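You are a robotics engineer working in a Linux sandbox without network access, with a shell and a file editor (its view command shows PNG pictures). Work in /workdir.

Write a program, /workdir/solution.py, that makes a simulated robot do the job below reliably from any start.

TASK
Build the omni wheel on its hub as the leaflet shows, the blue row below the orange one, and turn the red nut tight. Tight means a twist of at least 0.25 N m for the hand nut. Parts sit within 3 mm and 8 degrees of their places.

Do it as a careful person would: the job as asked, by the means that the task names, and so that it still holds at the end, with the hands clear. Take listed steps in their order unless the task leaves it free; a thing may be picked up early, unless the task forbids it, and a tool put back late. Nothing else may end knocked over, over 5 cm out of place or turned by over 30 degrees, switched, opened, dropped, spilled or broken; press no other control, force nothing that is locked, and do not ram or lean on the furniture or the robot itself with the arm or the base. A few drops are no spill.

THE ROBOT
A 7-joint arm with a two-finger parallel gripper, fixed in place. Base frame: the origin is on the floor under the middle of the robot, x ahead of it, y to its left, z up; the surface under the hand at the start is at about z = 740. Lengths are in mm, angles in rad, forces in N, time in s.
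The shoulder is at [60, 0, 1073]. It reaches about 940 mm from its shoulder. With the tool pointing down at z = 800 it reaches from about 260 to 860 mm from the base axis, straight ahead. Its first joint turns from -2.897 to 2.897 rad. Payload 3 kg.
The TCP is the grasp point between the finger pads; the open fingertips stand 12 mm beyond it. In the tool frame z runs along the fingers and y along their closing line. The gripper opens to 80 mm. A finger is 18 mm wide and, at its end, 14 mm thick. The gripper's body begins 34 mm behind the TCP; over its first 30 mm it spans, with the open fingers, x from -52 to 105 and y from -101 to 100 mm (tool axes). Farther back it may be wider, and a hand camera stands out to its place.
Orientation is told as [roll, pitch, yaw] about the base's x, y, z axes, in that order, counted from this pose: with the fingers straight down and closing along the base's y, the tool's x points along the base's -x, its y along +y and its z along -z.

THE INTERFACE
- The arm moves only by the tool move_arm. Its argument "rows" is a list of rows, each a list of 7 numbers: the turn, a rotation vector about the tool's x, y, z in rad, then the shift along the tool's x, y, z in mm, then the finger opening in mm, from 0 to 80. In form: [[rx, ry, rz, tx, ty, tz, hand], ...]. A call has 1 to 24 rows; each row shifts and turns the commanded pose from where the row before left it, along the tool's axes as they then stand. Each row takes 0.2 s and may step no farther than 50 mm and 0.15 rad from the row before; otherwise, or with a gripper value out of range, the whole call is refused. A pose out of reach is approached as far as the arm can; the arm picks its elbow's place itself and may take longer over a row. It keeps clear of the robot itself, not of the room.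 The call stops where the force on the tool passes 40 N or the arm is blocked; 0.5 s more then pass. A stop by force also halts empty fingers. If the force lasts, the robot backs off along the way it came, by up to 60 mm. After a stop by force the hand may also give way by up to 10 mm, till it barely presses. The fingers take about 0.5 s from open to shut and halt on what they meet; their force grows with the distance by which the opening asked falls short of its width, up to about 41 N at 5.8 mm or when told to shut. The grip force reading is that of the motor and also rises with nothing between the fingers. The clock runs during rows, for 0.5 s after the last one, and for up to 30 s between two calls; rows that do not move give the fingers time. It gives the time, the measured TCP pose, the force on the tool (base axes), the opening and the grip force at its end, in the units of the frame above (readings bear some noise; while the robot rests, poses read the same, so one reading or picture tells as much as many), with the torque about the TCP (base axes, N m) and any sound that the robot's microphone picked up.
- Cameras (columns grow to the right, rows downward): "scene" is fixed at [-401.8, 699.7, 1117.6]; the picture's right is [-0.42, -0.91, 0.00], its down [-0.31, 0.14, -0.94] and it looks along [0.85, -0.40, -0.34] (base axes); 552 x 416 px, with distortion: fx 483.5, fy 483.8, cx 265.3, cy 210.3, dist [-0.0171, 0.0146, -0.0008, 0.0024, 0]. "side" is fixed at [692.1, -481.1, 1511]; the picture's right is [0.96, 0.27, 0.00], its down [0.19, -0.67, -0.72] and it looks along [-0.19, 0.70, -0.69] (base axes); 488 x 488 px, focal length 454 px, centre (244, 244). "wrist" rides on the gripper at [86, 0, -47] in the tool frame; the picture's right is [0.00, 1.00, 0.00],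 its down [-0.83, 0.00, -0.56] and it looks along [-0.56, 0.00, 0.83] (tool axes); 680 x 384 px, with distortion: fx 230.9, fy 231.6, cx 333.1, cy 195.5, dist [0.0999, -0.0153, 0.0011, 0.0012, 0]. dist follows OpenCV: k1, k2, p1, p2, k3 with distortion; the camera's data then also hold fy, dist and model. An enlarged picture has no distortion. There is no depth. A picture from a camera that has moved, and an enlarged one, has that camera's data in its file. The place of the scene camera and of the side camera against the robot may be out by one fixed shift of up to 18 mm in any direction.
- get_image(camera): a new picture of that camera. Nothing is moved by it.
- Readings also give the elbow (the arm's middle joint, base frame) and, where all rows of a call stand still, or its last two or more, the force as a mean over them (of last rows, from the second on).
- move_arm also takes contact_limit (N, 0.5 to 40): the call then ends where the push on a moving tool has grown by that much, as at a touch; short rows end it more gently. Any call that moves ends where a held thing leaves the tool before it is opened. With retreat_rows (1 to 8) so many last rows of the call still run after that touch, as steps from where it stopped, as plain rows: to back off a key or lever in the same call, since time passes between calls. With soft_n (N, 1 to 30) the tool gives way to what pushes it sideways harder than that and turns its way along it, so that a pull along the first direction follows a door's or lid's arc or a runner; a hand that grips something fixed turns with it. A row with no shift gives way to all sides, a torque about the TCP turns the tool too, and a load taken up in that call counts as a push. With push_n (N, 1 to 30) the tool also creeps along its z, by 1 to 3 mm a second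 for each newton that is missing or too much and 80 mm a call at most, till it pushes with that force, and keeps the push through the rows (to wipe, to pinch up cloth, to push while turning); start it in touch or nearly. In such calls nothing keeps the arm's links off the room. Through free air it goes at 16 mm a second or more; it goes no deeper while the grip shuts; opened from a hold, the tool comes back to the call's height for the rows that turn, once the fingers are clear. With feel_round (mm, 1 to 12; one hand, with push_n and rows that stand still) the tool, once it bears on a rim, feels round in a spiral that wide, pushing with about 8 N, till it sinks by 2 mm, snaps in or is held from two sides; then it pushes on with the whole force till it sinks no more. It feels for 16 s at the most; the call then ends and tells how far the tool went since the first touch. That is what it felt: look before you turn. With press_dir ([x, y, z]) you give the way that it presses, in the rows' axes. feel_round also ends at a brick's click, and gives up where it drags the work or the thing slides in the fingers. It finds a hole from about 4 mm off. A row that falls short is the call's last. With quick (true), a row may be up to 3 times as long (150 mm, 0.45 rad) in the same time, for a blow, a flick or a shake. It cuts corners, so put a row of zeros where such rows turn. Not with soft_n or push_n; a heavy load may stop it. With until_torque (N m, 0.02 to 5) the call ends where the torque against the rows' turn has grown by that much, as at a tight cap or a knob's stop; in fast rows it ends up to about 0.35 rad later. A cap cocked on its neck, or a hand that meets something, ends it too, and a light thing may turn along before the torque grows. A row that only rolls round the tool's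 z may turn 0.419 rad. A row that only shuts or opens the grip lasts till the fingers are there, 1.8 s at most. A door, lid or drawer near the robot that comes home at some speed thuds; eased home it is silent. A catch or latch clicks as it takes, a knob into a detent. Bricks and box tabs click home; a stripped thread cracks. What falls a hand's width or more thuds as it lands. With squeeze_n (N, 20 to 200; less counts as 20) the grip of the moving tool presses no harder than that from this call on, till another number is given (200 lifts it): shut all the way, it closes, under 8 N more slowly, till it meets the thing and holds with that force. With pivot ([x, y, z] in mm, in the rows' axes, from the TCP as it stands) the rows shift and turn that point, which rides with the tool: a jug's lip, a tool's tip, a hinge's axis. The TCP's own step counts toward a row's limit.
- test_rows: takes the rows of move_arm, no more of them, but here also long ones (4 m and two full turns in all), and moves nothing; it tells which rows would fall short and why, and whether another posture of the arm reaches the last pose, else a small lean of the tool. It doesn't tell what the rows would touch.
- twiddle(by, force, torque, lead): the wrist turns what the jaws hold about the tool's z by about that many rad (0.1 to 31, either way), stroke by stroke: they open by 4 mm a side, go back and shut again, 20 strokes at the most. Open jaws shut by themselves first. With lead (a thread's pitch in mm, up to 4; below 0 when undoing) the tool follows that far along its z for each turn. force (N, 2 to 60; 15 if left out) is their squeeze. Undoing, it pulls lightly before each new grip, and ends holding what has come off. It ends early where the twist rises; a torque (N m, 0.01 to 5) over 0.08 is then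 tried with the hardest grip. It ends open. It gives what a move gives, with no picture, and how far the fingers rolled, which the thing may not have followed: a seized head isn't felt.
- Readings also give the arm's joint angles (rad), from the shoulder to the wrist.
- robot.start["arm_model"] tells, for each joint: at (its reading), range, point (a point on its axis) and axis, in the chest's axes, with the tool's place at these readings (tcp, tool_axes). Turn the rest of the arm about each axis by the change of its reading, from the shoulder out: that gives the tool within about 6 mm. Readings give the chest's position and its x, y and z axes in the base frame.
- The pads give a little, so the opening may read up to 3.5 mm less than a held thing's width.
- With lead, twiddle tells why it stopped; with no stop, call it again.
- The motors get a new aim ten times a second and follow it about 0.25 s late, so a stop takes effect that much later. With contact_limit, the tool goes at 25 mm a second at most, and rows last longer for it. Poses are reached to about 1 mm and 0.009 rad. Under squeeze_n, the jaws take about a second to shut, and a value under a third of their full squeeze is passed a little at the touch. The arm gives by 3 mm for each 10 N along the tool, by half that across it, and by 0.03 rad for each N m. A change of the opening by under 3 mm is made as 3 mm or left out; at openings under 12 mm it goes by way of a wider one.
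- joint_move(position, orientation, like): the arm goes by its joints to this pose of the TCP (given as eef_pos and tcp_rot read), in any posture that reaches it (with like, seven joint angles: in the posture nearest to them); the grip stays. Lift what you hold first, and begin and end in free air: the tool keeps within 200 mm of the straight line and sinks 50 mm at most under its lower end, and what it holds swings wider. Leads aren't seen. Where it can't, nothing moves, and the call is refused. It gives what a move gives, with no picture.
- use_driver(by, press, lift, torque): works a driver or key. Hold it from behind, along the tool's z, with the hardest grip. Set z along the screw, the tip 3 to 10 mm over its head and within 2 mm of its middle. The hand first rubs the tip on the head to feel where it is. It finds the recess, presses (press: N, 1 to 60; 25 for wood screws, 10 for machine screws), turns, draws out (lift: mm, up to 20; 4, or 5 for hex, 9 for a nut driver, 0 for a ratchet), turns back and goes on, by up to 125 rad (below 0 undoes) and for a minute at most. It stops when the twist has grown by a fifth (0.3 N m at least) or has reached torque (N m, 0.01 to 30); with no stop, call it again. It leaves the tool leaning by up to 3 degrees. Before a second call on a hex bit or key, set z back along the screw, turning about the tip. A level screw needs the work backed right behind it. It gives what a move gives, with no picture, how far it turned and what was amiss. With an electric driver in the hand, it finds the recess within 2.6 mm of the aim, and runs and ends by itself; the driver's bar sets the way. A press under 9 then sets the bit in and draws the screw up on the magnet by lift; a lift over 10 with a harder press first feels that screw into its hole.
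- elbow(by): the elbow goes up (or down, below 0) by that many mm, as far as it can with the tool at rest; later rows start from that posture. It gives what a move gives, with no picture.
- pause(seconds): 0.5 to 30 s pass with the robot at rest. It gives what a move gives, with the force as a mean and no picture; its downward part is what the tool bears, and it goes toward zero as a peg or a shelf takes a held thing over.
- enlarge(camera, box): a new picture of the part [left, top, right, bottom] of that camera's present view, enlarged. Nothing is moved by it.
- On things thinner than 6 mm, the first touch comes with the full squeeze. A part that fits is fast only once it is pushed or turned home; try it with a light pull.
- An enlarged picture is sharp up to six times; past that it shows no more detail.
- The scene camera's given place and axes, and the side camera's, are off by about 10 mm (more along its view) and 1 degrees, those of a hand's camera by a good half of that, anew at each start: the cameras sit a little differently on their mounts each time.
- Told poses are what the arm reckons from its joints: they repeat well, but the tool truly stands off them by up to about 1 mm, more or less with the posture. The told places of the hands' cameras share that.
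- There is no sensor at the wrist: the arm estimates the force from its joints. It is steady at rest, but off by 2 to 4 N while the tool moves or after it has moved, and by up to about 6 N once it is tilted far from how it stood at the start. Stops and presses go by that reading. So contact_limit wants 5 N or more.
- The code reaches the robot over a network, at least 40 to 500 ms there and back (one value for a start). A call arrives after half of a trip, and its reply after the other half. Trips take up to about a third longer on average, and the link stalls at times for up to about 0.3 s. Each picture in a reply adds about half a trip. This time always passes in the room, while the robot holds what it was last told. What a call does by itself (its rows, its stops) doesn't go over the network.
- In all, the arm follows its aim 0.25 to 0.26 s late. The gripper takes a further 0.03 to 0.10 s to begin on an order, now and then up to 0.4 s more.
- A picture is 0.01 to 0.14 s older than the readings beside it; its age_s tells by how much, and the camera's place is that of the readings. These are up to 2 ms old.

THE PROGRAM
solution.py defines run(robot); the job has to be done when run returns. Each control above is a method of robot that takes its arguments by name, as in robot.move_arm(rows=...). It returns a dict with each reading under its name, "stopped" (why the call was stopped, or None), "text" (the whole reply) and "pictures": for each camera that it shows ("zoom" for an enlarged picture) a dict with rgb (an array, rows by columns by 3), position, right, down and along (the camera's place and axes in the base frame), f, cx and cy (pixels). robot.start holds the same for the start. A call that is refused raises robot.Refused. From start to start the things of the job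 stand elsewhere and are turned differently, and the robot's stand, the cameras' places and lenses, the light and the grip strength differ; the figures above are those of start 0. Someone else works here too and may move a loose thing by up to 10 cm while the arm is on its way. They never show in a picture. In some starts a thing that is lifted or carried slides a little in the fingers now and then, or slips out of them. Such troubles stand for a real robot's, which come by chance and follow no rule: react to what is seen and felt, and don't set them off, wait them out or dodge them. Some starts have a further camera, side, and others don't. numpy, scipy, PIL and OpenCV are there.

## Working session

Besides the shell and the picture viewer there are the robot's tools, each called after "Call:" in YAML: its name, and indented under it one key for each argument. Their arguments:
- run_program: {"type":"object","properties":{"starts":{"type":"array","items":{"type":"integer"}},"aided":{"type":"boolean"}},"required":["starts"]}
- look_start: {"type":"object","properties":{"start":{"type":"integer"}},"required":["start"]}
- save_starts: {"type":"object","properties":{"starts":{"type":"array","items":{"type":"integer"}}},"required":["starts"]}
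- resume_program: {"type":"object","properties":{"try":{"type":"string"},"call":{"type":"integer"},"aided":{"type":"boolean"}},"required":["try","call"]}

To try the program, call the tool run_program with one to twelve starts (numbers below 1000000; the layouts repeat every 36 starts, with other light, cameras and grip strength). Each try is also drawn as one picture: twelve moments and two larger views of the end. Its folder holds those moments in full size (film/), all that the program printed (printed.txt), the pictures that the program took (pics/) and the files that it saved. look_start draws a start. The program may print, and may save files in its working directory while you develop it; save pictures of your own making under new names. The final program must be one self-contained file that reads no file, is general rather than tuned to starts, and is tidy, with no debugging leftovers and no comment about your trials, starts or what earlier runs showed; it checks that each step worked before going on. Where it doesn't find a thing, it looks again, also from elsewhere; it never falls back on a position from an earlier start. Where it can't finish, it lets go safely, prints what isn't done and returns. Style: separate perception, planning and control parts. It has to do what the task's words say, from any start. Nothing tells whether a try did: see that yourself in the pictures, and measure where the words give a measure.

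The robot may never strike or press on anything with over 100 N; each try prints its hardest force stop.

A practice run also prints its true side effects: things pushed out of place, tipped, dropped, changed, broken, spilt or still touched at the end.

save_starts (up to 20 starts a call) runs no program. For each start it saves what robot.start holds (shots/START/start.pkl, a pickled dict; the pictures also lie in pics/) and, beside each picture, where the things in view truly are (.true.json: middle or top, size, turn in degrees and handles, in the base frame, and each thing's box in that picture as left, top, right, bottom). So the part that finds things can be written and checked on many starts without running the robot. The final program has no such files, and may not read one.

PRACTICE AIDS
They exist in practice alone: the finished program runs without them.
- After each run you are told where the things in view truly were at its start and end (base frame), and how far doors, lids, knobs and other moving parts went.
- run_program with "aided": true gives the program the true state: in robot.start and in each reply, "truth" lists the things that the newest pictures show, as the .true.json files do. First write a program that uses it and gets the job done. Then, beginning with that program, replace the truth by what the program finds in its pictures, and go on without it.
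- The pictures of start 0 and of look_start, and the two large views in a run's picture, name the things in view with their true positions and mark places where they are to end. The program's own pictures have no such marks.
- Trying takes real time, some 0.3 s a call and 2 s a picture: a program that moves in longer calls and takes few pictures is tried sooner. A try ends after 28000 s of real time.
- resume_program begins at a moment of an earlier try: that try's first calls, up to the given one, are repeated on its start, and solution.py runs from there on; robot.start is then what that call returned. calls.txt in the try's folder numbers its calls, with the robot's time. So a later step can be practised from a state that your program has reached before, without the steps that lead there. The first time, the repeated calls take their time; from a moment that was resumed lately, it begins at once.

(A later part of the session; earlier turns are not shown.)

```bash
cd /workdir && cat dev/src/3_planning.py dev/src/4_control.py
```

```text
# ======================================================================================
# Planning: where the hand can be, how it grasps and places, and the ways in between
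# ======================================================================================

APPROACH = 45.0     # how far behind a grasp the hand stops for a last look
ROLLER_GAP = 20.0   # what the finger gap reads on a roller


def box_skin(low, high, spacing):
    axes = [np.linspace(a, b, int(np.ceil((b - a) / spacing)) + 1) for a, b in zip(low, high)]
    grid = np.stack(np.meshgrid(*axes), -1).reshape(-1, 3)
    return grid[(np.isclose(grid, low) | np.isclose(grid, high)).any(1)]


@functools.lru_cache(maxsize=None)
def finger_skin(opening):
    return np.vstack([box_skin(low, high, 3.5 if high[2] > 0 else 6.0)
                      for low, high in finger_boxes(opening)])


HAND_SKIN = np.vstack([box_skin((-22, -102, -50), (22, 102, -34), 8),      # palm
                       box_skin((-32, -102, -105), (32, 102, -50), 16),
                       box_skin((55, -25, -80), (105, 25, -34), 10),       # camera
                       box_skin((-52, -30, -105), (-32, 30, -34), 12),
                       box_skin((-45, -45, -150), (90, 45, -105), 25)])


@dataclass
class Posture:
    """The arm behind a pose of the tool, with its elbow up."""
    stretch: float      # from the shoulder to the wrist
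    bend: float         # of the wrist
    twist: float        # of the last joint, from the middle of its range
    spine: np.ndarray   # points along the wrist and the forearm

    @classmethod
    def behind(cls, tool):
        x, y, z = tool.R.T
        flange = tool.p - WRIST_BACK * z - SHOULDER
        outward = unit(flange * [1, 1, 0])
        side = unit(outward - (outward @ z) * z)
        wrist = flange - WRIST_OFFSET * side
        stretch = np.linalg.norm(wrist)
        cosine = (UPPER_ARM ** 2 + stretch ** 2 - FOREARM ** 2) / (2 * UPPER_ARM * stretch)
        rise = np.arctan2(wrist[2], wrist @ outward) + np.arccos(np.clip(cosine, -1, 1))
        elbow = UPPER_ARM * (np.cos(rise) * outward + np.sin(rise) * UP)
        bend = (np.arctan2((wrist - elbow) @ outward, elbow[2] - wrist[2]) - 0.21
                - np.arctan2(z @ outward, -z[2]))
        spine = np.vstack([flange + 60 * z, flange, np.linspace(wrist, elbow, 9)]) + SHOULDER
        return cls(stretch, bend, wrap(np.arctan2(-side @ y, -side @ x) - np.pi / 4), spine)

    @property
    def strain(self):
        """0 where the arm is at ease, 1 at a limit, and infinite past it."""
        ease = min((718 - self.stretch) / 25, (self.stretch - 170) / 50,
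                   (2.78 - abs(self.twist)) / 0.4, (self.bend + 0.62) / 0.2)
        straight = 0.3 * float(ramp(self.bend, 0.3, 0.0))   # a straight wrist may flip over
        return max(straight, 1 - ease) if ease >= 0 else np.inf


def strain(tool):
    return Posture.behind(tool).strain


class Room:
    """What the hand must keep clear of."""

    def __init__(self, scene, without=None, extra=()):
        things = [scene.rack, scene.base, scene.hub, *scene.loose, *scene.mounted]
        self.solids = solids_of(thing for thing in things if thing is not without) + list(extra)
        self.solids += [scene.leaflet] * (scene.leaflet is not None)
        self.lows = np.reshape([solid.low for solid in self.solids], (-1, 3))
        self.highs = np.reshape([solid.high for solid in self.solids], (-1, 3))
        self.table = scene.table

    def clearance(self, points, enough):
        """The points' least distance from all but the table, or enough if it is more."""
        low, high = points.min(0) - enough, points.max(0) + enough
        least = enough
        for i in np.flatnonzero(((self.lows < high) & (self.highs > low)).all(1)):
            near = ((points > self.lows[i] - enough) & (points < self.highs[i] + enough)).all(1)
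            if near.any():
                least = min(least, self.solids[i].distance(points[near]))
        return least

    def slack(self, tool, opening, load=None, enough=3.0):
        """The room to spare round the fingers, the hand, the arm and the load (tool's frame)."""
        fingers, hand = tool.apply(finger_skin(round(opening))), tool.apply(HAND_SKIN)
        if min(fingers[:, 2].min() - 1.2, hand[:, 2].min() - 2.5) < self.table:
            return -1.0
        least = self.clearance(fingers, enough)
        if least > 0:
            least = min(least, self.clearance(hand, enough + 3) - 3,
                        self.clearance(Posture.behind(tool).spine, enough + 70) - 70)
        if load is not None:
            least = min(least, self.clearance(tool.apply(load), enough))
        return least


def wheel_room(scene, height=45.0):
    """The room that the wheel will take when it is built up to this height over the flange."""
    return Solid(scene.hub.pose.apply(extrude(regular(16, PLATE_RADIUS + 4), 0, height)))


def cheapest_first(options, extra_cost):
    """Yields the options, given as sorted (cost, option), by their cost with extra_cost added."""
    waiting = []
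    for order, (cost, option) in enumerate(options):
        while waiting and waiting[0][0] <= cost:
            yield heapq.heappop(waiting)[2]
        total = cost + extra_cost(option)
        if np.isfinite(total):
            heapq.heappush(waiting, (total, order, option))
    while waiting:
        yield heapq.heappop(waiting)[2]


def by_cost(options):
    return sorted(options, key=lambda pair: pair[0])


def tightness(slack):
    return np.inf if slack < 0.4 else 2.0 * (3.0 - min(slack, 3.0)) ** 2


def turning(tool, present):
    """A small cost for the turn that the wrist has to make."""
    return 0.1 * abs(Posture.behind(tool).twist - Posture.behind(present).twist)


# ---- Grasps ----

@dataclass
class Grasp:
    """A way to hold a shape. Only a final grasp can mount it; the others bring it out to one."""
    hand: Pose          # the tool in the shape's frame
    opening: float      # on the way in
    width: float        # what the fingers close on
    final: bool


def leaning(centre, yaw, pitch=0.0, roll=0.0):
    return Pose(centre, rot("z", yaw) @ rot("x", roll) @ rot("y", pitch) @ FINGERS_DOWN)


def roller_grasps():
    """Across the barrel, or from pin to pin; the angles are counted in degrees."""
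    kinds = [(0, skew, (21.6 + 18 * np.sin(abs(skew) * DEG)) / np.cos(skew * DEG))
             for skew in both_ways(0, 10, 20, 30, 45)]
    kinds += [(90, skew, 50.0) for skew in both_ways(0, 8, 16, 22)]
    depths = (6, 0, 0), (3.5, 0, 0.5), (8.5, 0, 2), (6, 4, 2), (6, -4, 2)
    for (turn, skew, width), flip, pitch, roll, (back, aside, depth_cost), spare in itertools.product(
            kinds, (0, 180), both_ways(0, 10, 20, 30, 38, 45), both_ways(0, 8, 15, 22), depths, (12, 5)):
        final = turn == 0 and skew == 0 and abs(pitch) <= 10 and aside == 0
        cost = (0 if final else 8) + abs(pitch) / 8 + abs(roll) / (3 if turn else 7) + depth_cost
        cost += (skew / (9 if turn else 12)) ** 2 + (spare < 10)
        hand = leaning((0, 0, 0), (turn + skew + flip) * DEG, pitch * DEG, roll * DEG)
        yield cost, Grasp(hand.along(x=aside, z=-back), width + spare, width, final)


def plate_grasps(shape):
    """Across the core, or across the neck of a spoke."""
    for k, pitch in itertools.product(range(6), both_ways(0, 8, 15, 22, 30)):
        yaw, lean = (k + 0.5) * SECTOR, abs(pitch) * DEG
        height = 12 * np.cos(lean) + 9 * np.sin(lean) + (2.5 if shape.height < 10 else 4.0)
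        if abs(pitch) <= 22:
            final = abs(pitch) <= 8
            hand = leaning(height * UP, yaw, pitch * DEG)
            yield (0 if final else 8) + abs(pitch) / 4, Grasp(hand, 74.0, CORE_WIDTH, final)
        for flip in (0, np.pi):
            hand = leaning(rot("z", yaw) @ [NECK_RADIUS, 0, height], yaw + flip, pitch * DEG)
            yield 13 + abs(pitch) / 4, Grasp(hand, NECK_WIDTH + 10, NECK_WIDTH, False)


def nut_grasps():
    for k, pitch, spare in itertools.product(range(12), both_ways(0, 10, 20, 30, 40), (14, 6)):
        hand = leaning(6 * UP, (k + 0.5) * np.pi / 6, pitch * DEG).along(z=-9.5 - abs(pitch) / 8)
        cost = (8 if pitch else 0) + abs(pitch) / 6 + (spare < 10)
        yield cost, Grasp(hand, 43.0 + spare, 42.5, pitch == 0)


@functools.lru_cache(maxsize=None)
def grasps_of(shape):
    return by_cost(roller_grasps() if shape is ROLLER else
                   nut_grasps() if shape is NUT else plate_grasps(shape))


def plan_lift(scene, room, thing):
    """Shifts that bring the thing up: straight, or drawn out from under the wheel. None if caught."""
    cloud, outward = thing.cloud(), unit((thing.pose.p - scene.hub.pose.p) * [1, 1, 0])
    for out in (0, 10, 20, 35, 50):
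        shifts = [2 * UP + part * out * outward for part in (0.5, 1) if out]
        shifts += [up * UP + out * outward for up in (15, 30, APPROACH)]
        if room.clearance(np.vstack([cloud + shift for shift in shifts]), 1.0) > -2.5:
            return shifts
    return None


def grasp_cost(room, thing, grasp, lift):
    """What reach and room add to a grasp's cost: on the way in, shut, and lifting."""
    tool = thing.pose @ grasp.hand
    cost, slack = 4 * strain(tool), 3.0
    states = itertools.chain(((tool.along(z=-back), grasp.opening) for back in (0, 12, 28, APPROACH)),
                             ((Pose(tool.p + shift, tool.R), grasp.width) for shift in (0, *lift)))
    for pose, opening in states:
        if np.isinf(cost + tightness(slack)):
            return np.inf
        slack = min(slack, room.slack(pose, opening))
    return max(cost, 4 * strain(tool.along(z=-APPROACH))) + tightness(slack)


def plan_grasps(scene, thing, present, extra=(), final_only=False):
    """The grasps that the thing can be picked up with, best first."""
    room = Room(scene, thing, extra)
    lift = plan_lift(scene, room, thing)
    options = (pair for pair in grasps_of(thing.shape) if lift and (pair[1].final or not final_only))
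    return cheapest_first(options, lambda grasp: grasp_cost(room, thing, grasp, lift)
                          + turning(thing.pose @ grasp.hand, present))


def is_handy(scene, thing, present, extra=()):
    """Whether the thing can be picked up with a final grasp."""
    return next(plan_grasps(scene, thing, present, extra, final_only=True), None) is not None


# ---- Places ----

def plan_set_downs(scene, held, present, opening):
    """Poses of the tool that lay the held thing (tool's frame) on a free spot of the table."""
    fingers = held.pose.inv().apply(finger_skin(round(opening)))
    in_hand = held.pose.along(z=min(0.0, fingers[:, 2].min() + held.shape.rest - 1.0))
    shape, wheel = held.shape, [wheel_room(scene)]
    room, hull = Room(scene, extra=wheel), ConvexHull(np.array(scene.landmarks)[:, :2])
    spots = np.mgrid[tuple(slice(a, b, 20.0) for a, b in zip(hull.min_bound, hull.max_bound))]
    options = []
    for spot in spots.reshape(2, -1).T:
        inside = -(hull.equations @ [*spot, 1]).max()
        if inside < 0.6 * shape.radius + 10 or not 330 < flat_distance(spot, SHOULDER) < 720:
            continue
        free = room.clearance(at_height([spot] * 2, scene.table + 4) + [[0, 0, 0], [0, 0, 35]],
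                              shape.radius + 50) - shape.radius
        if free > 8 and all(flat_distance(spot, other) > 2.5 * shape.radius for other in scene.taken):
            cost = flat_distance(spot, present.p) / 100 + (50 - free) / 6 + max(0, 80 - inside) / 20
            options += [(cost, Pose.level(*spot, scene.table + shape.rest, yaw))
                        for yaw in np.arange(8) * np.pi / 4]

    def extra_cost(pose):
        tool = pose @ in_hand.inv()
        cost = 4 * max(strain(tool), strain(tool.raised(APPROACH))) + turning(tool, present)
        if np.isfinite(cost):
            cost += tightness(min(room.slack(tool.raised(up), opening) for up in (2, 30)))
        if np.isfinite(cost) and not is_handy(scene, Thing(shape, pose), tool, wheel):
            cost += 10
        return cost

    return (pose @ in_hand.inv() for pose in cheapest_first(by_cost(options), extra_cost))


def roller_seat(carrier, slot):
    """The pose of a roller that lies in one of the carrier's six pairs of slots."""
    return carrier.pose.turned("z", slot * SECTOR) @ Pose(
        (SLOT_RADIUS, 0, carrier.shape.height - SLOT_SINK), rot("z", np.pi / 2))


def plan_seatings(scene, seat, held, present):
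    """Turns of the held roller in its seat: leaning outward lets the palm pass the hub's top."""
    room = Room(scene)

    def extra_cost(turn):
        tool = seat @ turn @ held.pose.inv()
        poses = tool, tool.raised(12), tool.raised(25), tool.along(z=-20), tool.along(z=-APPROACH)
        slack = min(room.slack(pose, ROLLER_GAP + 8) for pose in poses)
        return 4 * strain(tool) + tightness(slack) + turning(tool, present)

    return cheapest_first([(lean / 20, Pose(R=rot("x", lean * DEG) @ rot("z", flip)))
                           for lean in (0, 6, 12, 17, 20, 24, 28) for flip in (0, np.pi)], extra_cost)


def plan_threadings(scene, place, held, present):
    """The poses, one for each way round, in which the held plate or nut goes on the hub."""
    room = Room(scene)
    top = scene.hub.pose.p[2] + SHAFT_LENGTH + 10 - place.p[2]

    def extra_cost(pose):
        tool = (pose @ held.pose.inv()).raised(top)
        return 4 * strain(tool) + turning(tool, present) + tightness(room.slack(tool, 70))

    return cheapest_first([(0, place.turned("z", turn))
                           for turn in np.arange(0, 2 * np.pi - 0.01, held.shape.period)], extra_cost)


def lowest_over_hub(scene, tool):
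    """The pose, raised as far as the palm needs to stay off the hub's top."""
    thread = scene.hub.solids()[1]
    while thread.distance(tool.apply(HAND_SKIN)) < 1.0:
        tool = tool.raised(0.5)
    return tool


# ---- Looks and ways ----

def at_ease(tool):
    """The pose, moved toward or away from the robot till the arm is neither folded nor stretched."""
    outward = unit((tool.p - SHOULDER) * [1, 1, 0])
    for _ in range(40):
        arm = Posture.behind(tool)
        step = -5 if arm.stretch > 705 else 5 if arm.stretch < 215 or arm.bend < -0.5 else 0
        if step == 0:
            break
        tool = Pose(tool.p + step * outward, tool.R)
    return tool


def bearing(point):
    return float(np.arctan2(point[1] - SHOULDER[1], point[0] - SHOULDER[0]))


def looking_at(mount, point, axes, distance):
    """The tool's pose that shows the point a little above the picture's middle, off the fingers."""
    sight = axes @ mount.R @ [0, -np.sin(0.17), np.cos(0.17)]
    return Pose(point - distance * sight - axes @ mount.p, axes)


def plan_looks(scene, mount, point, distance, like):
    """Poses that show the point from this distance, with the tool turned as nearly as like is."""
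    room = Room(scene)
    options = [like.R] + [leaning(point, bearing(point) + turn * np.pi / 4, pitch).R
                          for turn in range(-2, 5) for pitch in (0, 0.4, -0.3)]
    options = by_cost([(np.linalg.norm(to_rotvec(axes @ like.R.T)),
                        looking_at(mount, point, axes, distance)) for axes in options])

    def extra_cost(tool):
        eased = at_ease(tool)
        clear = np.isfinite(strain(eased)) and room.slack(eased, 80, enough=16) > 15
        return flat_distance(tool.p, eased.p) / 60 + 2 * strain(eased) if clear else np.inf

    return map(at_ease, cheapest_first(options, extra_cost))


def survey_poses(table, bearings):
    """High over the bench and above all that stands on it."""
    return [leaning(SHOULDER * [1, 1, 0] + rot("z", angle) @ [430, 0, table + 410], angle, 0.25)
            for angle in bearings]


def plan_calibration(scene, plates):
    """A plate that stands free, and upright poses over it: high and low, each way round."""
    room = Room(scene)
    for plate in sorted(plates, key=lambda plate: abs(flat_distance(plate.pose.p, SHOULDER) - 480)
                        - 300 * plate.quality):
        for first, second in ((-0.7, 2.3), (0.0, 3.0), (-1.4, 1.6), (0.0, 1.8), (-1.0, 0.8)):
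            poses = [leaning(standing(plate.pose, scene.table + height).p, bearing(plate.pose.p) + turn)
                     for height, turn in ((230, first), (230, second), (70, second), (70, first))]
            if all(strain(pose) < 0.5 and room.slack(pose, 80, enough=25) > 20
                   for pose in poses + [poses[-1].raised(-40)]):
                return plate, poses
    return None, []


def plan_search(scene, near):
    """Points to look at, with the tool's lean for each: all over the table, then under the wheel."""
    hull, hub = ConvexHull(np.array(scene.landmarks)[:, :2]), standing(scene.hub.pose, scene.table).p
    points = [SHOULDER * [1, 1, 0] + rot("z", angle) @ [radius, 0, scene.table]
              for radius in (330, 560, 790) for angle in np.arange(-1.6, 2.2, 240 / radius)]
    points = [p for p in points if (hull.equations @ [p[0], p[1], 1]).max() < 140]
    points.sort(key=lambda p: flat_distance(p, near))
    looks = [(p, leaning(p, bearing(p), 0.3)) for p in [near] + points]
    for yaw in bearing(hub) + np.arange(-2, 4) * SECTOR if scene.mounted else ():
        looks.append((hub + rot("z", yaw) @ [-50, 0, 0], leaning(hub, yaw, -0.3)))
    return looks


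def between(a, b, step, turn):
    """Poses on the straight way from a to b, no more than step and turn apart; b is the last."""
    vector = to_rotvec(a.R.T @ b.R)
    count = int(max(1, np.ceil(np.linalg.norm(b.p - a.p) / step), np.ceil(np.linalg.norm(vector) / turn)))
    return [Pose(a.p + (b.p - a.p) * t, a.R @ from_rotvec(vector * t))
            for t in np.arange(1, count + 1) / count]


def sweep(a, b):
    """Waypoints from a to b that keep the arm at ease and the last joint within its range."""
    twists = [Posture.behind(pose).twist for pose in (a, b)]
    leans = [Pose(R=rot("z", -bearing(pose.p) - twist) @ pose.R) for pose, twist in zip((a, b), twists)]
    turn = bearing(b.p) + twists[1] - bearing(a.p) - twists[0]
    count = int(max(1, np.ceil(np.linalg.norm(b.p - a.p) / 140), np.ceil(abs(turn) / 0.55)))
    change = to_rotvec(leans[0].R.T @ leans[1].R)
    poses = []
    for t in np.arange(1, count) / count:
        p = a.p + (b.p - a.p) * t
        yaw = bearing(p) + twists[0] + (twists[1] - twists[0]) * t
        poses.append(at_ease(Pose(p, rot("z", yaw) @ leans[0].R @ from_rotvec(change * t))))
    return poses + [b]


def tool_by_joints(start, angles):
    """The tool's pose at these joint angles, by the model of the arm that the robot tells at the start."""
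    model, pose = start["arm_model"], Pose(start["chest position"], np.transpose(start["chest axes"]))
    for angle, at, point, axis in zip(angles, model["at"], model["point"], model["axis"]):
        turn = from_rotvec(unit(np.array(axis)) * (angle - at))
        pose = pose @ Pose(point - turn @ point, turn)
    return pose @ Pose(model["tcp"], np.transpose(model["tool_axes"]))


def plan_unwinding(scene, start, angles, opening, load):
    """Joint angles that lead to the plain posture high over the bench, or None if no way is clear."""
    room, here = Room(scene), tool_by_joints(start, angles)
    twist = np.clip(angles[4] + angles[6], -2.8, 1.3)
    for aside, shoulder, elbow in itertools.product((0, 0.4, -0.4), (-0.3, -0.7), (2.3, 2.0, 2.6)):
        plain = [bearing(here.p) + aside, shoulder, 0, elbow, 0, np.pi - shoulder - elbow, twist]
        path = np.linspace(angles, plain, 31)
        tools = [tool_by_joints(start, q) for q in path[1:]]
        if all(tool.p[2] > here.p[2] - 30 and room.slack(tool, opening, load, 15.0) > 14 for tool in tools):
            return path[6::6]
    return None


def plan_route(scene, start, goal, opening, load=None):
    """Waypoints from start to goal: up, across as low as is clear, and down. None if all is blocked."""
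    room = Room(scene)
    slack = functools.partial(room.slack, opening=opening, load=load, enough=15.0)
    at_ends = min(slack(start), slack(goal), 3.0) - 1.0
    for wanted, height in itertools.product((14.0, 5.0), (0, 75, 105, 135, 170, 220, 280, 350, 420)):
        a, b = (pose if pose.p[2] >= scene.table + height else
                at_ease(pose.raised(scene.table + height - pose.p[2])) for pose in (start, goal))
        across = sweep(a, b)
        crossing = [pose for c, d in zip([a] + across, across) for pose in between(c, d, 20, 0.15)]
        upright_parts = between(start, a, 15, 1) + between(b, goal, 15, 1)
        high_enough = min(a.p[2], b.p[2]) > scene.table + 50
        if high_enough and all(slack(pose) > wanted for pose in crossing) and all(
                slack(pose) > at_ends for pose in upright_parts):
            return [a] * (a is not start) + across + [goal] * (b is not goal)
    return None


# ======================================================================================
# Control: the arm, the fingers and the camera
# ======================================================================================

class Mishap(Exception):
    """A step went wrong in a way that another try may mend."""


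class GiveUp(Exception):
    """The job can't be finished."""


class Arm:
    """Moves the tool to poses in the base frame, keeping count of the pose last commanded."""

    def __init__(self, robot):
        self.robot, self.reading = robot, robot.start
        self.aim, self.opening = self.pose, 80.0
        self.camera = Camera(robot.start["pictures"]["wrist"], self.pose)

    @property
    def pose(self):
        turn = Rotation.from_euler("xyz", self.reading["tcp_rot"]).as_matrix()
        return Pose(self.reading["eef_pos"], turn @ FINGERS_DOWN)

    @property
    def gap(self):
        return float(self.reading["finger_gap"])

    @property
    def is_contorted(self):
        """Whether the wrist or the shoulder has flipped over, which costs the arm much of its reach."""
        _, _, upper_arm, _, forearm, wrist, _ = self.reading["joint angles"]
        return abs(upper_arm) > 2.0 or (abs(forearm) > 1.6 and wrist < 0)

    def _rows(self, poses):
        steps = [a.inv() @ b for a, b in zip([self.aim] + poses, poses)]
        return [[*map(float, to_rotvec(step.R)), *map(float, step.p), self.opening] for step in steps]

    def _track(self, aim):
        """Takes the pose that was read for the commanded one, where they differ by more than noise."""
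        pose = self.pose
        off = np.abs(pose.p - aim.p) > 0.75
        askew = np.linalg.norm(to_rotvec(pose.R @ aim.R.T)) > 0.011
        self.aim = Pose(np.where(off, pose.p, aim.p), pose.R if askew else aim.R)

    def can_follow(self, waypoints):
        try:
            return "fall short" not in self.robot.test_rows(rows=self._rows(waypoints))["text"]
        except self.robot.Refused:
            return False

    def follow(self, waypoints, step=48.0, **options):
        """Goes through the waypoints in straight lines. Gives whether it got to the last."""
        poses = [pose for a, b in zip([self.aim] + waypoints, waypoints)
                 for pose in between(a, b, step, 0.145)] + waypoints[-1:]
        for first in range(0, len(poses), 24):
            batch = poses[first:first + 24]
            self.reading = self.robot.move_arm(rows=self._rows(batch), **options)
            if self.reading["stopped"] or np.linalg.norm(self.pose.p - batch[-1].p) > 12:
                self.aim = self.pose
                return False
            self.aim = batch[-1]
        self._track(self.aim)
        return True

    def move(self, *waypoints, step=48.0):
        """A move through free air."""
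        if not self.follow(list(waypoints), step):
            raise Mishap(f"a move was cut short ({self.reading['stopped']})")

    def settle(self, pose, leeway=0.7):
        """A short move, repeated for what is left of it while the tool ends off the pose."""
        for _ in range(3):
            self.move(pose, step=15.0)
            self.aim = self.pose
            if flat_distance(self.aim.p, pose.p) < leeway:
                break

    def swing(self, path):
        """Goes through these joint angles, as far as the robot agrees to."""
        with contextlib.suppress(self.robot.Refused):
            for angles in path:
                pose = tool_by_joints(self.robot.start, angles)
                turn = Rotation.from_matrix(pose.R @ FINGERS_DOWN.T).as_euler("xyz")
                self.reading = self.robot.joint_move(position=pose.p.tolist(), orientation=turn.tolist(),
                                                     like=angles.tolist())
        self.aim = self.pose

    def feel(self, pose, force=8.0):
        """A slow move that ends at a touch. Gives how far from the pose it ended."""
        self.follow([pose], 5.0, contact_limit=force)
        return float(np.linalg.norm(self.pose.p - pose.p))

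    def press(self, force):
        """Creeps along the tool till it pushes with this force. Gives whether it came to rest."""
        for _ in range(5):
            before = self.pose.p
            self.reading = self.robot.move_arm(rows=self._rows([self.aim] * 10), push_n=force)
            self.aim = self.pose
            if np.linalg.norm(self.pose.p - before) < 0.25:
                return True
        return False

    def feel_round(self, width, force):
        """Feels round on a rim for the way in, and pushes on till the tool sinks no more."""
        self.reading = self.robot.move_arm(rows=self._rows([self.aim] * 10), push_n=force,
                                           feel_round=width)
        self.aim = self.pose

    def fingers(self, opening):
        self.opening = float(np.clip(opening, 0, 80))
        self.reading = self.robot.move_arm(rows=self._rows([self.aim] * 2))

    def spin(self, turn, torque):
        """Turns what is between the fingers, stroke by stroke. Gives whether the twist rose."""
        self.reading = self.robot.twiddle(by=turn, torque=torque, lead=0.01)
        self.aim, self.opening = self.pose, self.gap
        return bool(self.reading["stopped"])

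    def twist(self, turn, torque):
        """One slow stroke about the tool's z. Gives whether the twist rose to the torque."""
        stroke = between(self.aim, self.aim.turned("z", turn), 1.0, turn / 23)
        self.follow(stroke, until_torque=torque)
        return "torque" in (self.reading["stopped"] or "")

    def look(self):
        return View(self.camera, self.robot.get_image(camera="wrist")["pictures"]["wrist"], self.gap)

    def zoom(self, points):
        """An enlarged picture of the points."""
        box = self.camera.box_around(self.pose, points)
        if box is None:
            return self.look()
        picture = self.robot.enlarge(camera="wrist", box=box)["pictures"]["zoom"]
        return View(self.camera, picture, self.gap)
```

```bash
cd /workdir && sed -n 1,380p dev/src/5_job.py
```

```text
# ======================================================================================
# The job
# ======================================================================================

def surround(thing, margin):
    """Points round a thing, to frame a picture of it."""
    return np.vstack([thing.cloud() + margin * offset for offset in np.vstack([np.eye(3), -np.eye(3)])])


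class Bench:
    """Finds things on the bench, picks them up and lays them down."""

    def __init__(self, arm):
        self.arm, self.scene = arm, Scene()
        self.held = None    # the thing in the fingers, in the tool's frame
        self.grasp = None
        self.last_place = {}    # by shape: where to begin a search
        self.setbacks = []      # places where a pick came to nothing

    # ---- Getting about ----

    def way_to(self, goal, opening=None):
        """A clear way that the arm can follow, or None."""
        load = self.held and self.held.cloud()
        route = plan_route(self.scene, self.arm.aim, goal, opening or self.arm.gap, load)
        return route if route and self.arm.can_follow(route) else None

    def go_to_first(self, options, pose_of=lambda option: option, opening_of=lambda option: None):
        """Goes to the pose of the first option that can be reached, and gives that option."""
        if self.arm.is_contorted:
            self.unwind()
        for option in itertools.islice(options, 12):
            route = self.way_to(pose_of(option), opening_of(option))
            if route:
                self.arm.opening = opening_of(option) or self.arm.opening
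                self.arm.move(*route)
                return option
        raise Mishap("there is no clear way")

    def unwind(self):
        """Goes back to the plain posture by the joints, after rising as far as that needs."""
        arm, load = self.arm, self.held and self.held.cloud()
        for _ in range(5):
            path = plan_unwinding(self.scene, arm.robot.start, arm.reading["joint angles"], arm.gap, load)
            if path is not None:
                return arm.swing(path)
            higher = arm.aim.raised(45)
            if self.way_to(higher) is None:
                break
            arm.move(higher)

    def go_and_face(self, point, distance, like=None):
        looks = plan_looks(self.scene, self.arm.camera.mount, point, distance, like or self.arm.aim)
        self.go_to_first(looks, opening_of=lambda _: 80.0)

    def observe(self, point, distance=230.0, like=None):
        """Looks at the point and brings the scene up to date."""
        self.go_and_face(point, distance, like)
        view = self.arm.look()
        update_scene(self.scene, view)
        return view

    # ---- Taking stock ----

    def survey(self):
        """Finds the fixtures and the loose parts, and calibrates the camera on a plate."""
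        scene, camera, views = self.scene, self.arm.camera, []
        for bearings in ((-0.7, 0.0, 0.7, 1.4), (1.05, 0.35, -0.35, -1.05)):
            poses = survey_poses(scene.table, bearings)
            for pose in poses[::-1] if bearing(self.arm.aim.p) > 0.35 else poses:
                self.arm.move(*sweep(self.arm.aim, pose))
                views.append(self.arm.look())
            plates = distinct([plate for view in views for colour in COVER
                               for plate in spot_plates(view, scene, colour)], 60)
            if not plates:
                continue
            camera.table_colour = table_colour(views, plates)
            for view in views:
                view.refresh()
            scene.leaflet = find_leaflet(views, scene.table, 14.0)
            scene.base = spot_base(views, scene)
            if scene.leaflet and scene.base:
                break
        if not (plates and scene.base):
            raise GiveUp("the hub and its plates aren't in sight")
        views += self.calibrate_on(plates)
        for view in views:
            view.refresh()
        scene.leaflet = find_leaflet(views, scene.table, 4.0) or scene.leaflet
        scene.base = spot_base(views, scene) or scene.base
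        scene.rack = spot_rack(views, scene)
        self.find_hub()
        for view in views:
            update_scene(scene, view, 750.0)
        for thing in [scene.base, scene.rack, *scene.loose]:
            if thing is not None and (thing.shape is not ROLLER or thing.quality > 0.92):
                scene.landmarks += list(thing.cloud()[::5])

    def calibrate_on(self, plates):
        """Measures the camera's mount and the table's height. Gives the wide views taken for it."""
        arm, scene = self.arm, self.scene
        plate, poses = plan_calibration(scene, plates)
        views, closeups = [], []
        for pose in poses:
            self.go_to_first([pose])
            if len(views) < 2:
                views.append(arm.look())
                plate = min(spot_plates(views[-1], scene, plate.shape.shade) or [plate],
                            key=lambda rough, near=plate: flat_distance(rough.pose.p, near.pose.p))
            closeups.append((plate, arm.zoom(surround(plate, 20))))
        sightings = sight_plate(closeups) if closeups else []
        if len(sightings) < 4:
            raise Mishap("the camera couldn't be calibrated")
        plate = calibrate(arm.camera, sightings, scene.table)
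        if max(np.linalg.norm(thing.pose.p - plate.pose.p) for thing in sightings) > 3:
            raise Mishap("the plate moved while the camera was calibrated on it")
        reach = plate.shape.height + 12
        arm.opening = 28.0
        arm.move(Pose(plate.pose.p + (reach + 14) * UP, arm.aim.R))
        felt = arm.press(8.0)
        table = arm.pose.p[2] - reach
        arm.move(arm.aim.raised(40))
        if not felt or abs(table - scene.table) > 6:
            raise Mishap("the plate wasn't felt where it was seen")
        scene.table = table
        calibrate(arm.camera, sightings, table)
        return views

    def find_hub(self):
        """Measures the hub from straight above, till two views agree."""
        scene, found = self.scene, []
        for turn in (0.0, 1.2, 0.6, -0.6, 1.8):
            scene.hub = Thing(HUB, scene.base.pose.raised(FLANGE_HEIGHT))
            flange = scene.hub.pose.p
            self.go_and_face(flange, 230, leaning(flange, bearing(flange) + turn, 0.42))
            if not found:
                view = self.arm.look()
                scene.base = spot_base([view], scene) or scene.base
            hub = locate_hub(scene.base, self.arm.zoom(surround(scene.hub, 10)))
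            for other in found:
                turned = wrap(other.pose.yaw - hub.pose.yaw, SECTOR)
                if (flat_distance(hub.pose.p, other.pose.p) < 1.5 and abs(turned) < 1.5 * DEG
                        and min(hub.quality, other.quality) > 0.5):
                    hub.pose = Pose.level(*(hub.pose.p + other.pose.p) / 2, hub.pose.yaw + turned / 2)
                    scene.hub, scene.base.pose.p[:2] = hub, hub.pose.p[:2]
                    return update_scene(scene, view)
            found.append(hub)
        raise Mishap("the hub couldn't be measured")

    def lying(self, shape):
        return [thing for thing in self.scene.loose if thing.shape is shape]

    def search(self, is_done, near):
        """Looks over the table from close by, beginning at near, until is_done says so."""
        for point, like in plan_search(self.scene, near):
            if is_done():
                break
            try:
                self.observe(point, 270.0, like)
            except Mishap:
                self.back_off()
        return is_done()

    # ---- Picking up and laying down ----

    def pick(self, thing):
        """Looks at the thing twice on the way in, grasps and lifts it. Gives False if it is gone."""
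        arm, scene, shape = self.arm, self.scene, thing.shape
        self.last_place[shape] = thing.pose.p
        self.setbacks.append(thing.pose.p)
        first = next(plan_grasps(scene, thing, arm.aim), None)
        overview = self.observe(thing.pose.p, like=first and thing.pose @ first.hand)
        if thing not in scene.loose or thing.shape is not shape:
            return False
        for _ in range(3):
            grasp = self.go_to_first(plan_grasps(scene, thing, arm.aim),
                                     lambda g: (thing.pose @ g.hand).along(z=-APPROACH),
                                     lambda g: g.opening)
            if not self.measure(thing, [overview, arm.zoom(surround(thing, 10))]):
                self.observe(thing.pose.p, 270.0)
                return False
            room = Room(scene, thing)
            lift = plan_lift(scene, room, thing)
            if lift and np.isfinite(grasp_cost(room, thing, grasp, lift)):
                break
        else:
            raise Mishap("there is no room for the fingers")
        tool = thing.pose @ grasp.hand
        arm.settle(tool.along(z=-28))
        if arm.feel(tool) > 2.5:
            raise Mishap("the fingers met something")
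        arm.fingers(0)
        scene.loose.remove(thing)
        self.grasp, self.held = grasp, Thing(shape, gripped(thing, grasp, arm.pose))
        self.check_grip()
        arm.move(*(Pose(arm.aim.p + shift, arm.aim.R) for shift in lift), step=16.0)
        self.check_grip()
        self.setbacks.pop()
        return True

    def measure(self, thing, views):
        """Fits the thing to the views. If it isn't there, strikes it out and gives False."""
        scene = self.scene
        views = [facing(view, scene, thing.pose.p) for view in views]
        found = locate(thing, views, scene)
        if found.quality < 0.45 or np.linalg.norm(found.pose.p - thing.pose.p) > 12:
            scene.loose.remove(thing)
            return False
        thing.become(found)
        if scene.rack and flat_distance(thing.pose.p, scene.rack.pose.p) < 170:
            rack = locate_rack(scene.rack.pose, [view.without(thing.solids()) for view in views], 3.0)
            scene.rack = rack if rack.quality > 0.4 else scene.rack
        return True

    def check_grip(self):
        least = self.grasp.width - 5 if self.grasp.final else 9.0
        if not least < self.arm.gap < self.grasp.width + (1.5 if self.grasp.final else 8):
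            raise Mishap(f"the grip isn't right (gap {self.arm.gap:.1f} mm)")

    def look_at_held(self, also=()):
        """Measures where the thing sits in the fingers. Gives the view, which shows also too."""
        self.check_grip()
        points = self.arm.pose.apply(surround(self.held, 4))
        view = self.arm.zoom(np.vstack([points, *also]))
        found = locate_held(self.held, view)
        if found.quality < 0.35:
            raise Mishap("the part can't be made out in the fingers")
        self.held = replace(found, pose=in_hand(found.shape, found.pose))
        return view

    def carried(self):
        """The held thing in the base frame."""
        return Thing(self.held.shape, self.arm.pose @ self.held.pose)

    def release(self, spare):
        """Opens the fingers by a little, and draws them back along the tool."""
        arm, thing = self.arm, self.carried()
        arm.fingers(arm.gap + spare)
        self.held = self.grasp = None
        arm.move(arm.aim.along(z=-APPROACH), step=15.0)
        return thing

    def set_down(self):
        """Lays the held thing on a free spot, and looks where it has come to lie."""
        arm, scene = self.arm, self.scene
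        for _ in range(3):
            tool = self.go_to_first(plan_set_downs(scene, self.held, arm.aim, arm.gap + 12),
                                    lambda pose: pose.raised(35))
            self.check_grip()
            short = arm.feel(tool.raised(0.5), 10.0)
            self.check_grip()
            if short < 7:
                break
            scene.taken.append((tool @ self.held.pose).p)
            arm.move(tool.raised(50))
        thing = self.release(12.0)
        self.last_place[thing.shape] = thing.pose.p
        scene.loose.append(replace(thing, quality=0.9, view=None))
        self.observe(thing.pose.p)

    def back_off(self):
        """After a mishap: lets go of nothing, but gets the hand up into free air."""
        arm = self.arm
        if self.held:
            arm.fingers(0)
        if self.held and arm.gap < 8:
            self.last_place[self.held.shape] = standing(arm.pose, self.scene.table).p
            self.held = self.grasp = None
        rise = self.scene.table + 130 - arm.aim.p[2]
        if rise > 0:
            clear = arm.aim.raised(25) if self.held else arm.aim.along(z=-25)
            arm.follow([clear, at_ease(clear.raised(max(0, rise - 25)))], 15.0)

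    def recover(self):
        """Gets the hand clear and empty, and looks again where the mishap was."""
        place = standing(self.arm.pose, self.scene.table).p
        for _ in range(3):
            try:
                self.back_off()
                if self.held:
                    self.grasp = replace(self.grasp, width=self.arm.gap, final=False)
                    self.set_down()
                return self.observe(place, 270.0)
            except Mishap as mishap:
                print(f"Trying again: {mishap}.")
        if self.held:
            raise GiveUp("there is nowhere to lay the part down")

    def promising(self, shape):
        """The things of this shape that haven't failed twice, the nearest to the hub first."""
        hub = self.scene.hub.pose.p
        return sorted((thing for thing in self.lying(shape) if sum(
            flat_distance(thing.pose.p, place) < 20 for place in self.setbacks) < 2),
            key=lambda thing: flat_distance(thing.pose.p, hub))

    def fetch(self, shape):
        """Gets a thing of this shape into a final grasp, by way of a free spot if need be."""
        scene = self.scene
        for _ in range(6):
            near = self.last_place.get(shape, scene.base.pose.p)
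            if not self.search(lambda: self.promising(shape), near):
                self.setbacks.clear()
            things = self.promising(shape)
            if not things:
                raise GiveUp("the part can't be found")
            if self.pick(next((t for t in things if is_handy(scene, t, self.arm.aim)), things[0])):
                if self.grasp.final:
                    return
                self.set_down()
        raise Mishap("the part can't be got into the right grip")

    def let_go(self):
        """Ends with the hand empty, if it can be emptied safely, and clear of everything."""
        for step in [self.recover] * bool(self.held) + [self.back_off]:
            with contextlib.suppress(GiveUp, Mishap, self.arm.robot.Refused):
                step()


def gripped(thing, grasp, tool):
    """The thing in the tool's frame once the jaws have shut, which centres it between them."""
    planned, found = grasp.hand.inv(), tool.inv() @ thing.pose
    return in_hand(thing.shape, Pose([found.p[0], planned.p[1], found.p[2]], planned.R))


def in_hand(shape, pose):
    """The pose in the tool's frame; a roller, being round, is taken to have its top toward the hand."""
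    return upright(pose, -UP) if shape is ROLLER else pose


class Assembly:
    """Puts the parts on the hub."""

    def __init__(self, bench):
        self.bench, self.arm, self.scene = bench, bench.arm, bench.scene
        self.plates = []    # those on the hub, from the lowest up
        self.row = {}       # the rollers in the top carrier, by slot
        self.unsure = False  # whether the row has to be looked at before work on it goes on

    def retry(self, step, *arguments, tries=8):
        for _ in range(tries):
            try:
                return step(*arguments)
            except Mishap as mishap:
                print(f"Trying again: {mishap}.")
                self.bench.recover()
        raise GiveUp("it went wrong too often")

    def take_stock(self):
        bench, scene = self.bench, self.scene
        for attempt in range(3, 0, -1):
            try:
                bench.survey()
                break
            except Mishap as mishap:
                if attempt == 1:
                    raise
                print(f"Trying again: {mishap}.")
                bench.back_off()
        for plate in [thing for thing in scene.loose if thing.shape.radius > 50]:
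            if plate.range > 300:
                bench.observe(plate.pose.p)
        bench.search(lambda: len(bench.lying(ROLLER)) >= 12 and all(
            bench.lying(shape) for shape in (NUT, *CARRIER.values(), *COVER.values())), scene.hub.pose.p)

    def clear_hub(self):
        """Moves away what the wheel would be in the way of. The nearest rollers go first anyway."""
        scene, hub = self.scene, self.scene.hub.pose.p
        for _ in range(10):
            near = sorted((thing for thing in scene.loose if thing.shape is not CARRIER["blue"]
                           and flat_distance(thing.pose.p, hub) < 170 + thing.shape.radius),
                          key=lambda thing: flat_distance(thing.pose.p, hub))
            early = [thing for thing in near if thing.shape is ROLLER][:5]
            for covered in near:
                wheel = wheel_room(scene, 23.0 if covered in early else 45.0)
                if not is_handy(scene, covered, self.arm.aim, [wheel]) and any(
                        plan_grasps(scene, covered, self.arm.aim)):
                    break
            else:
```

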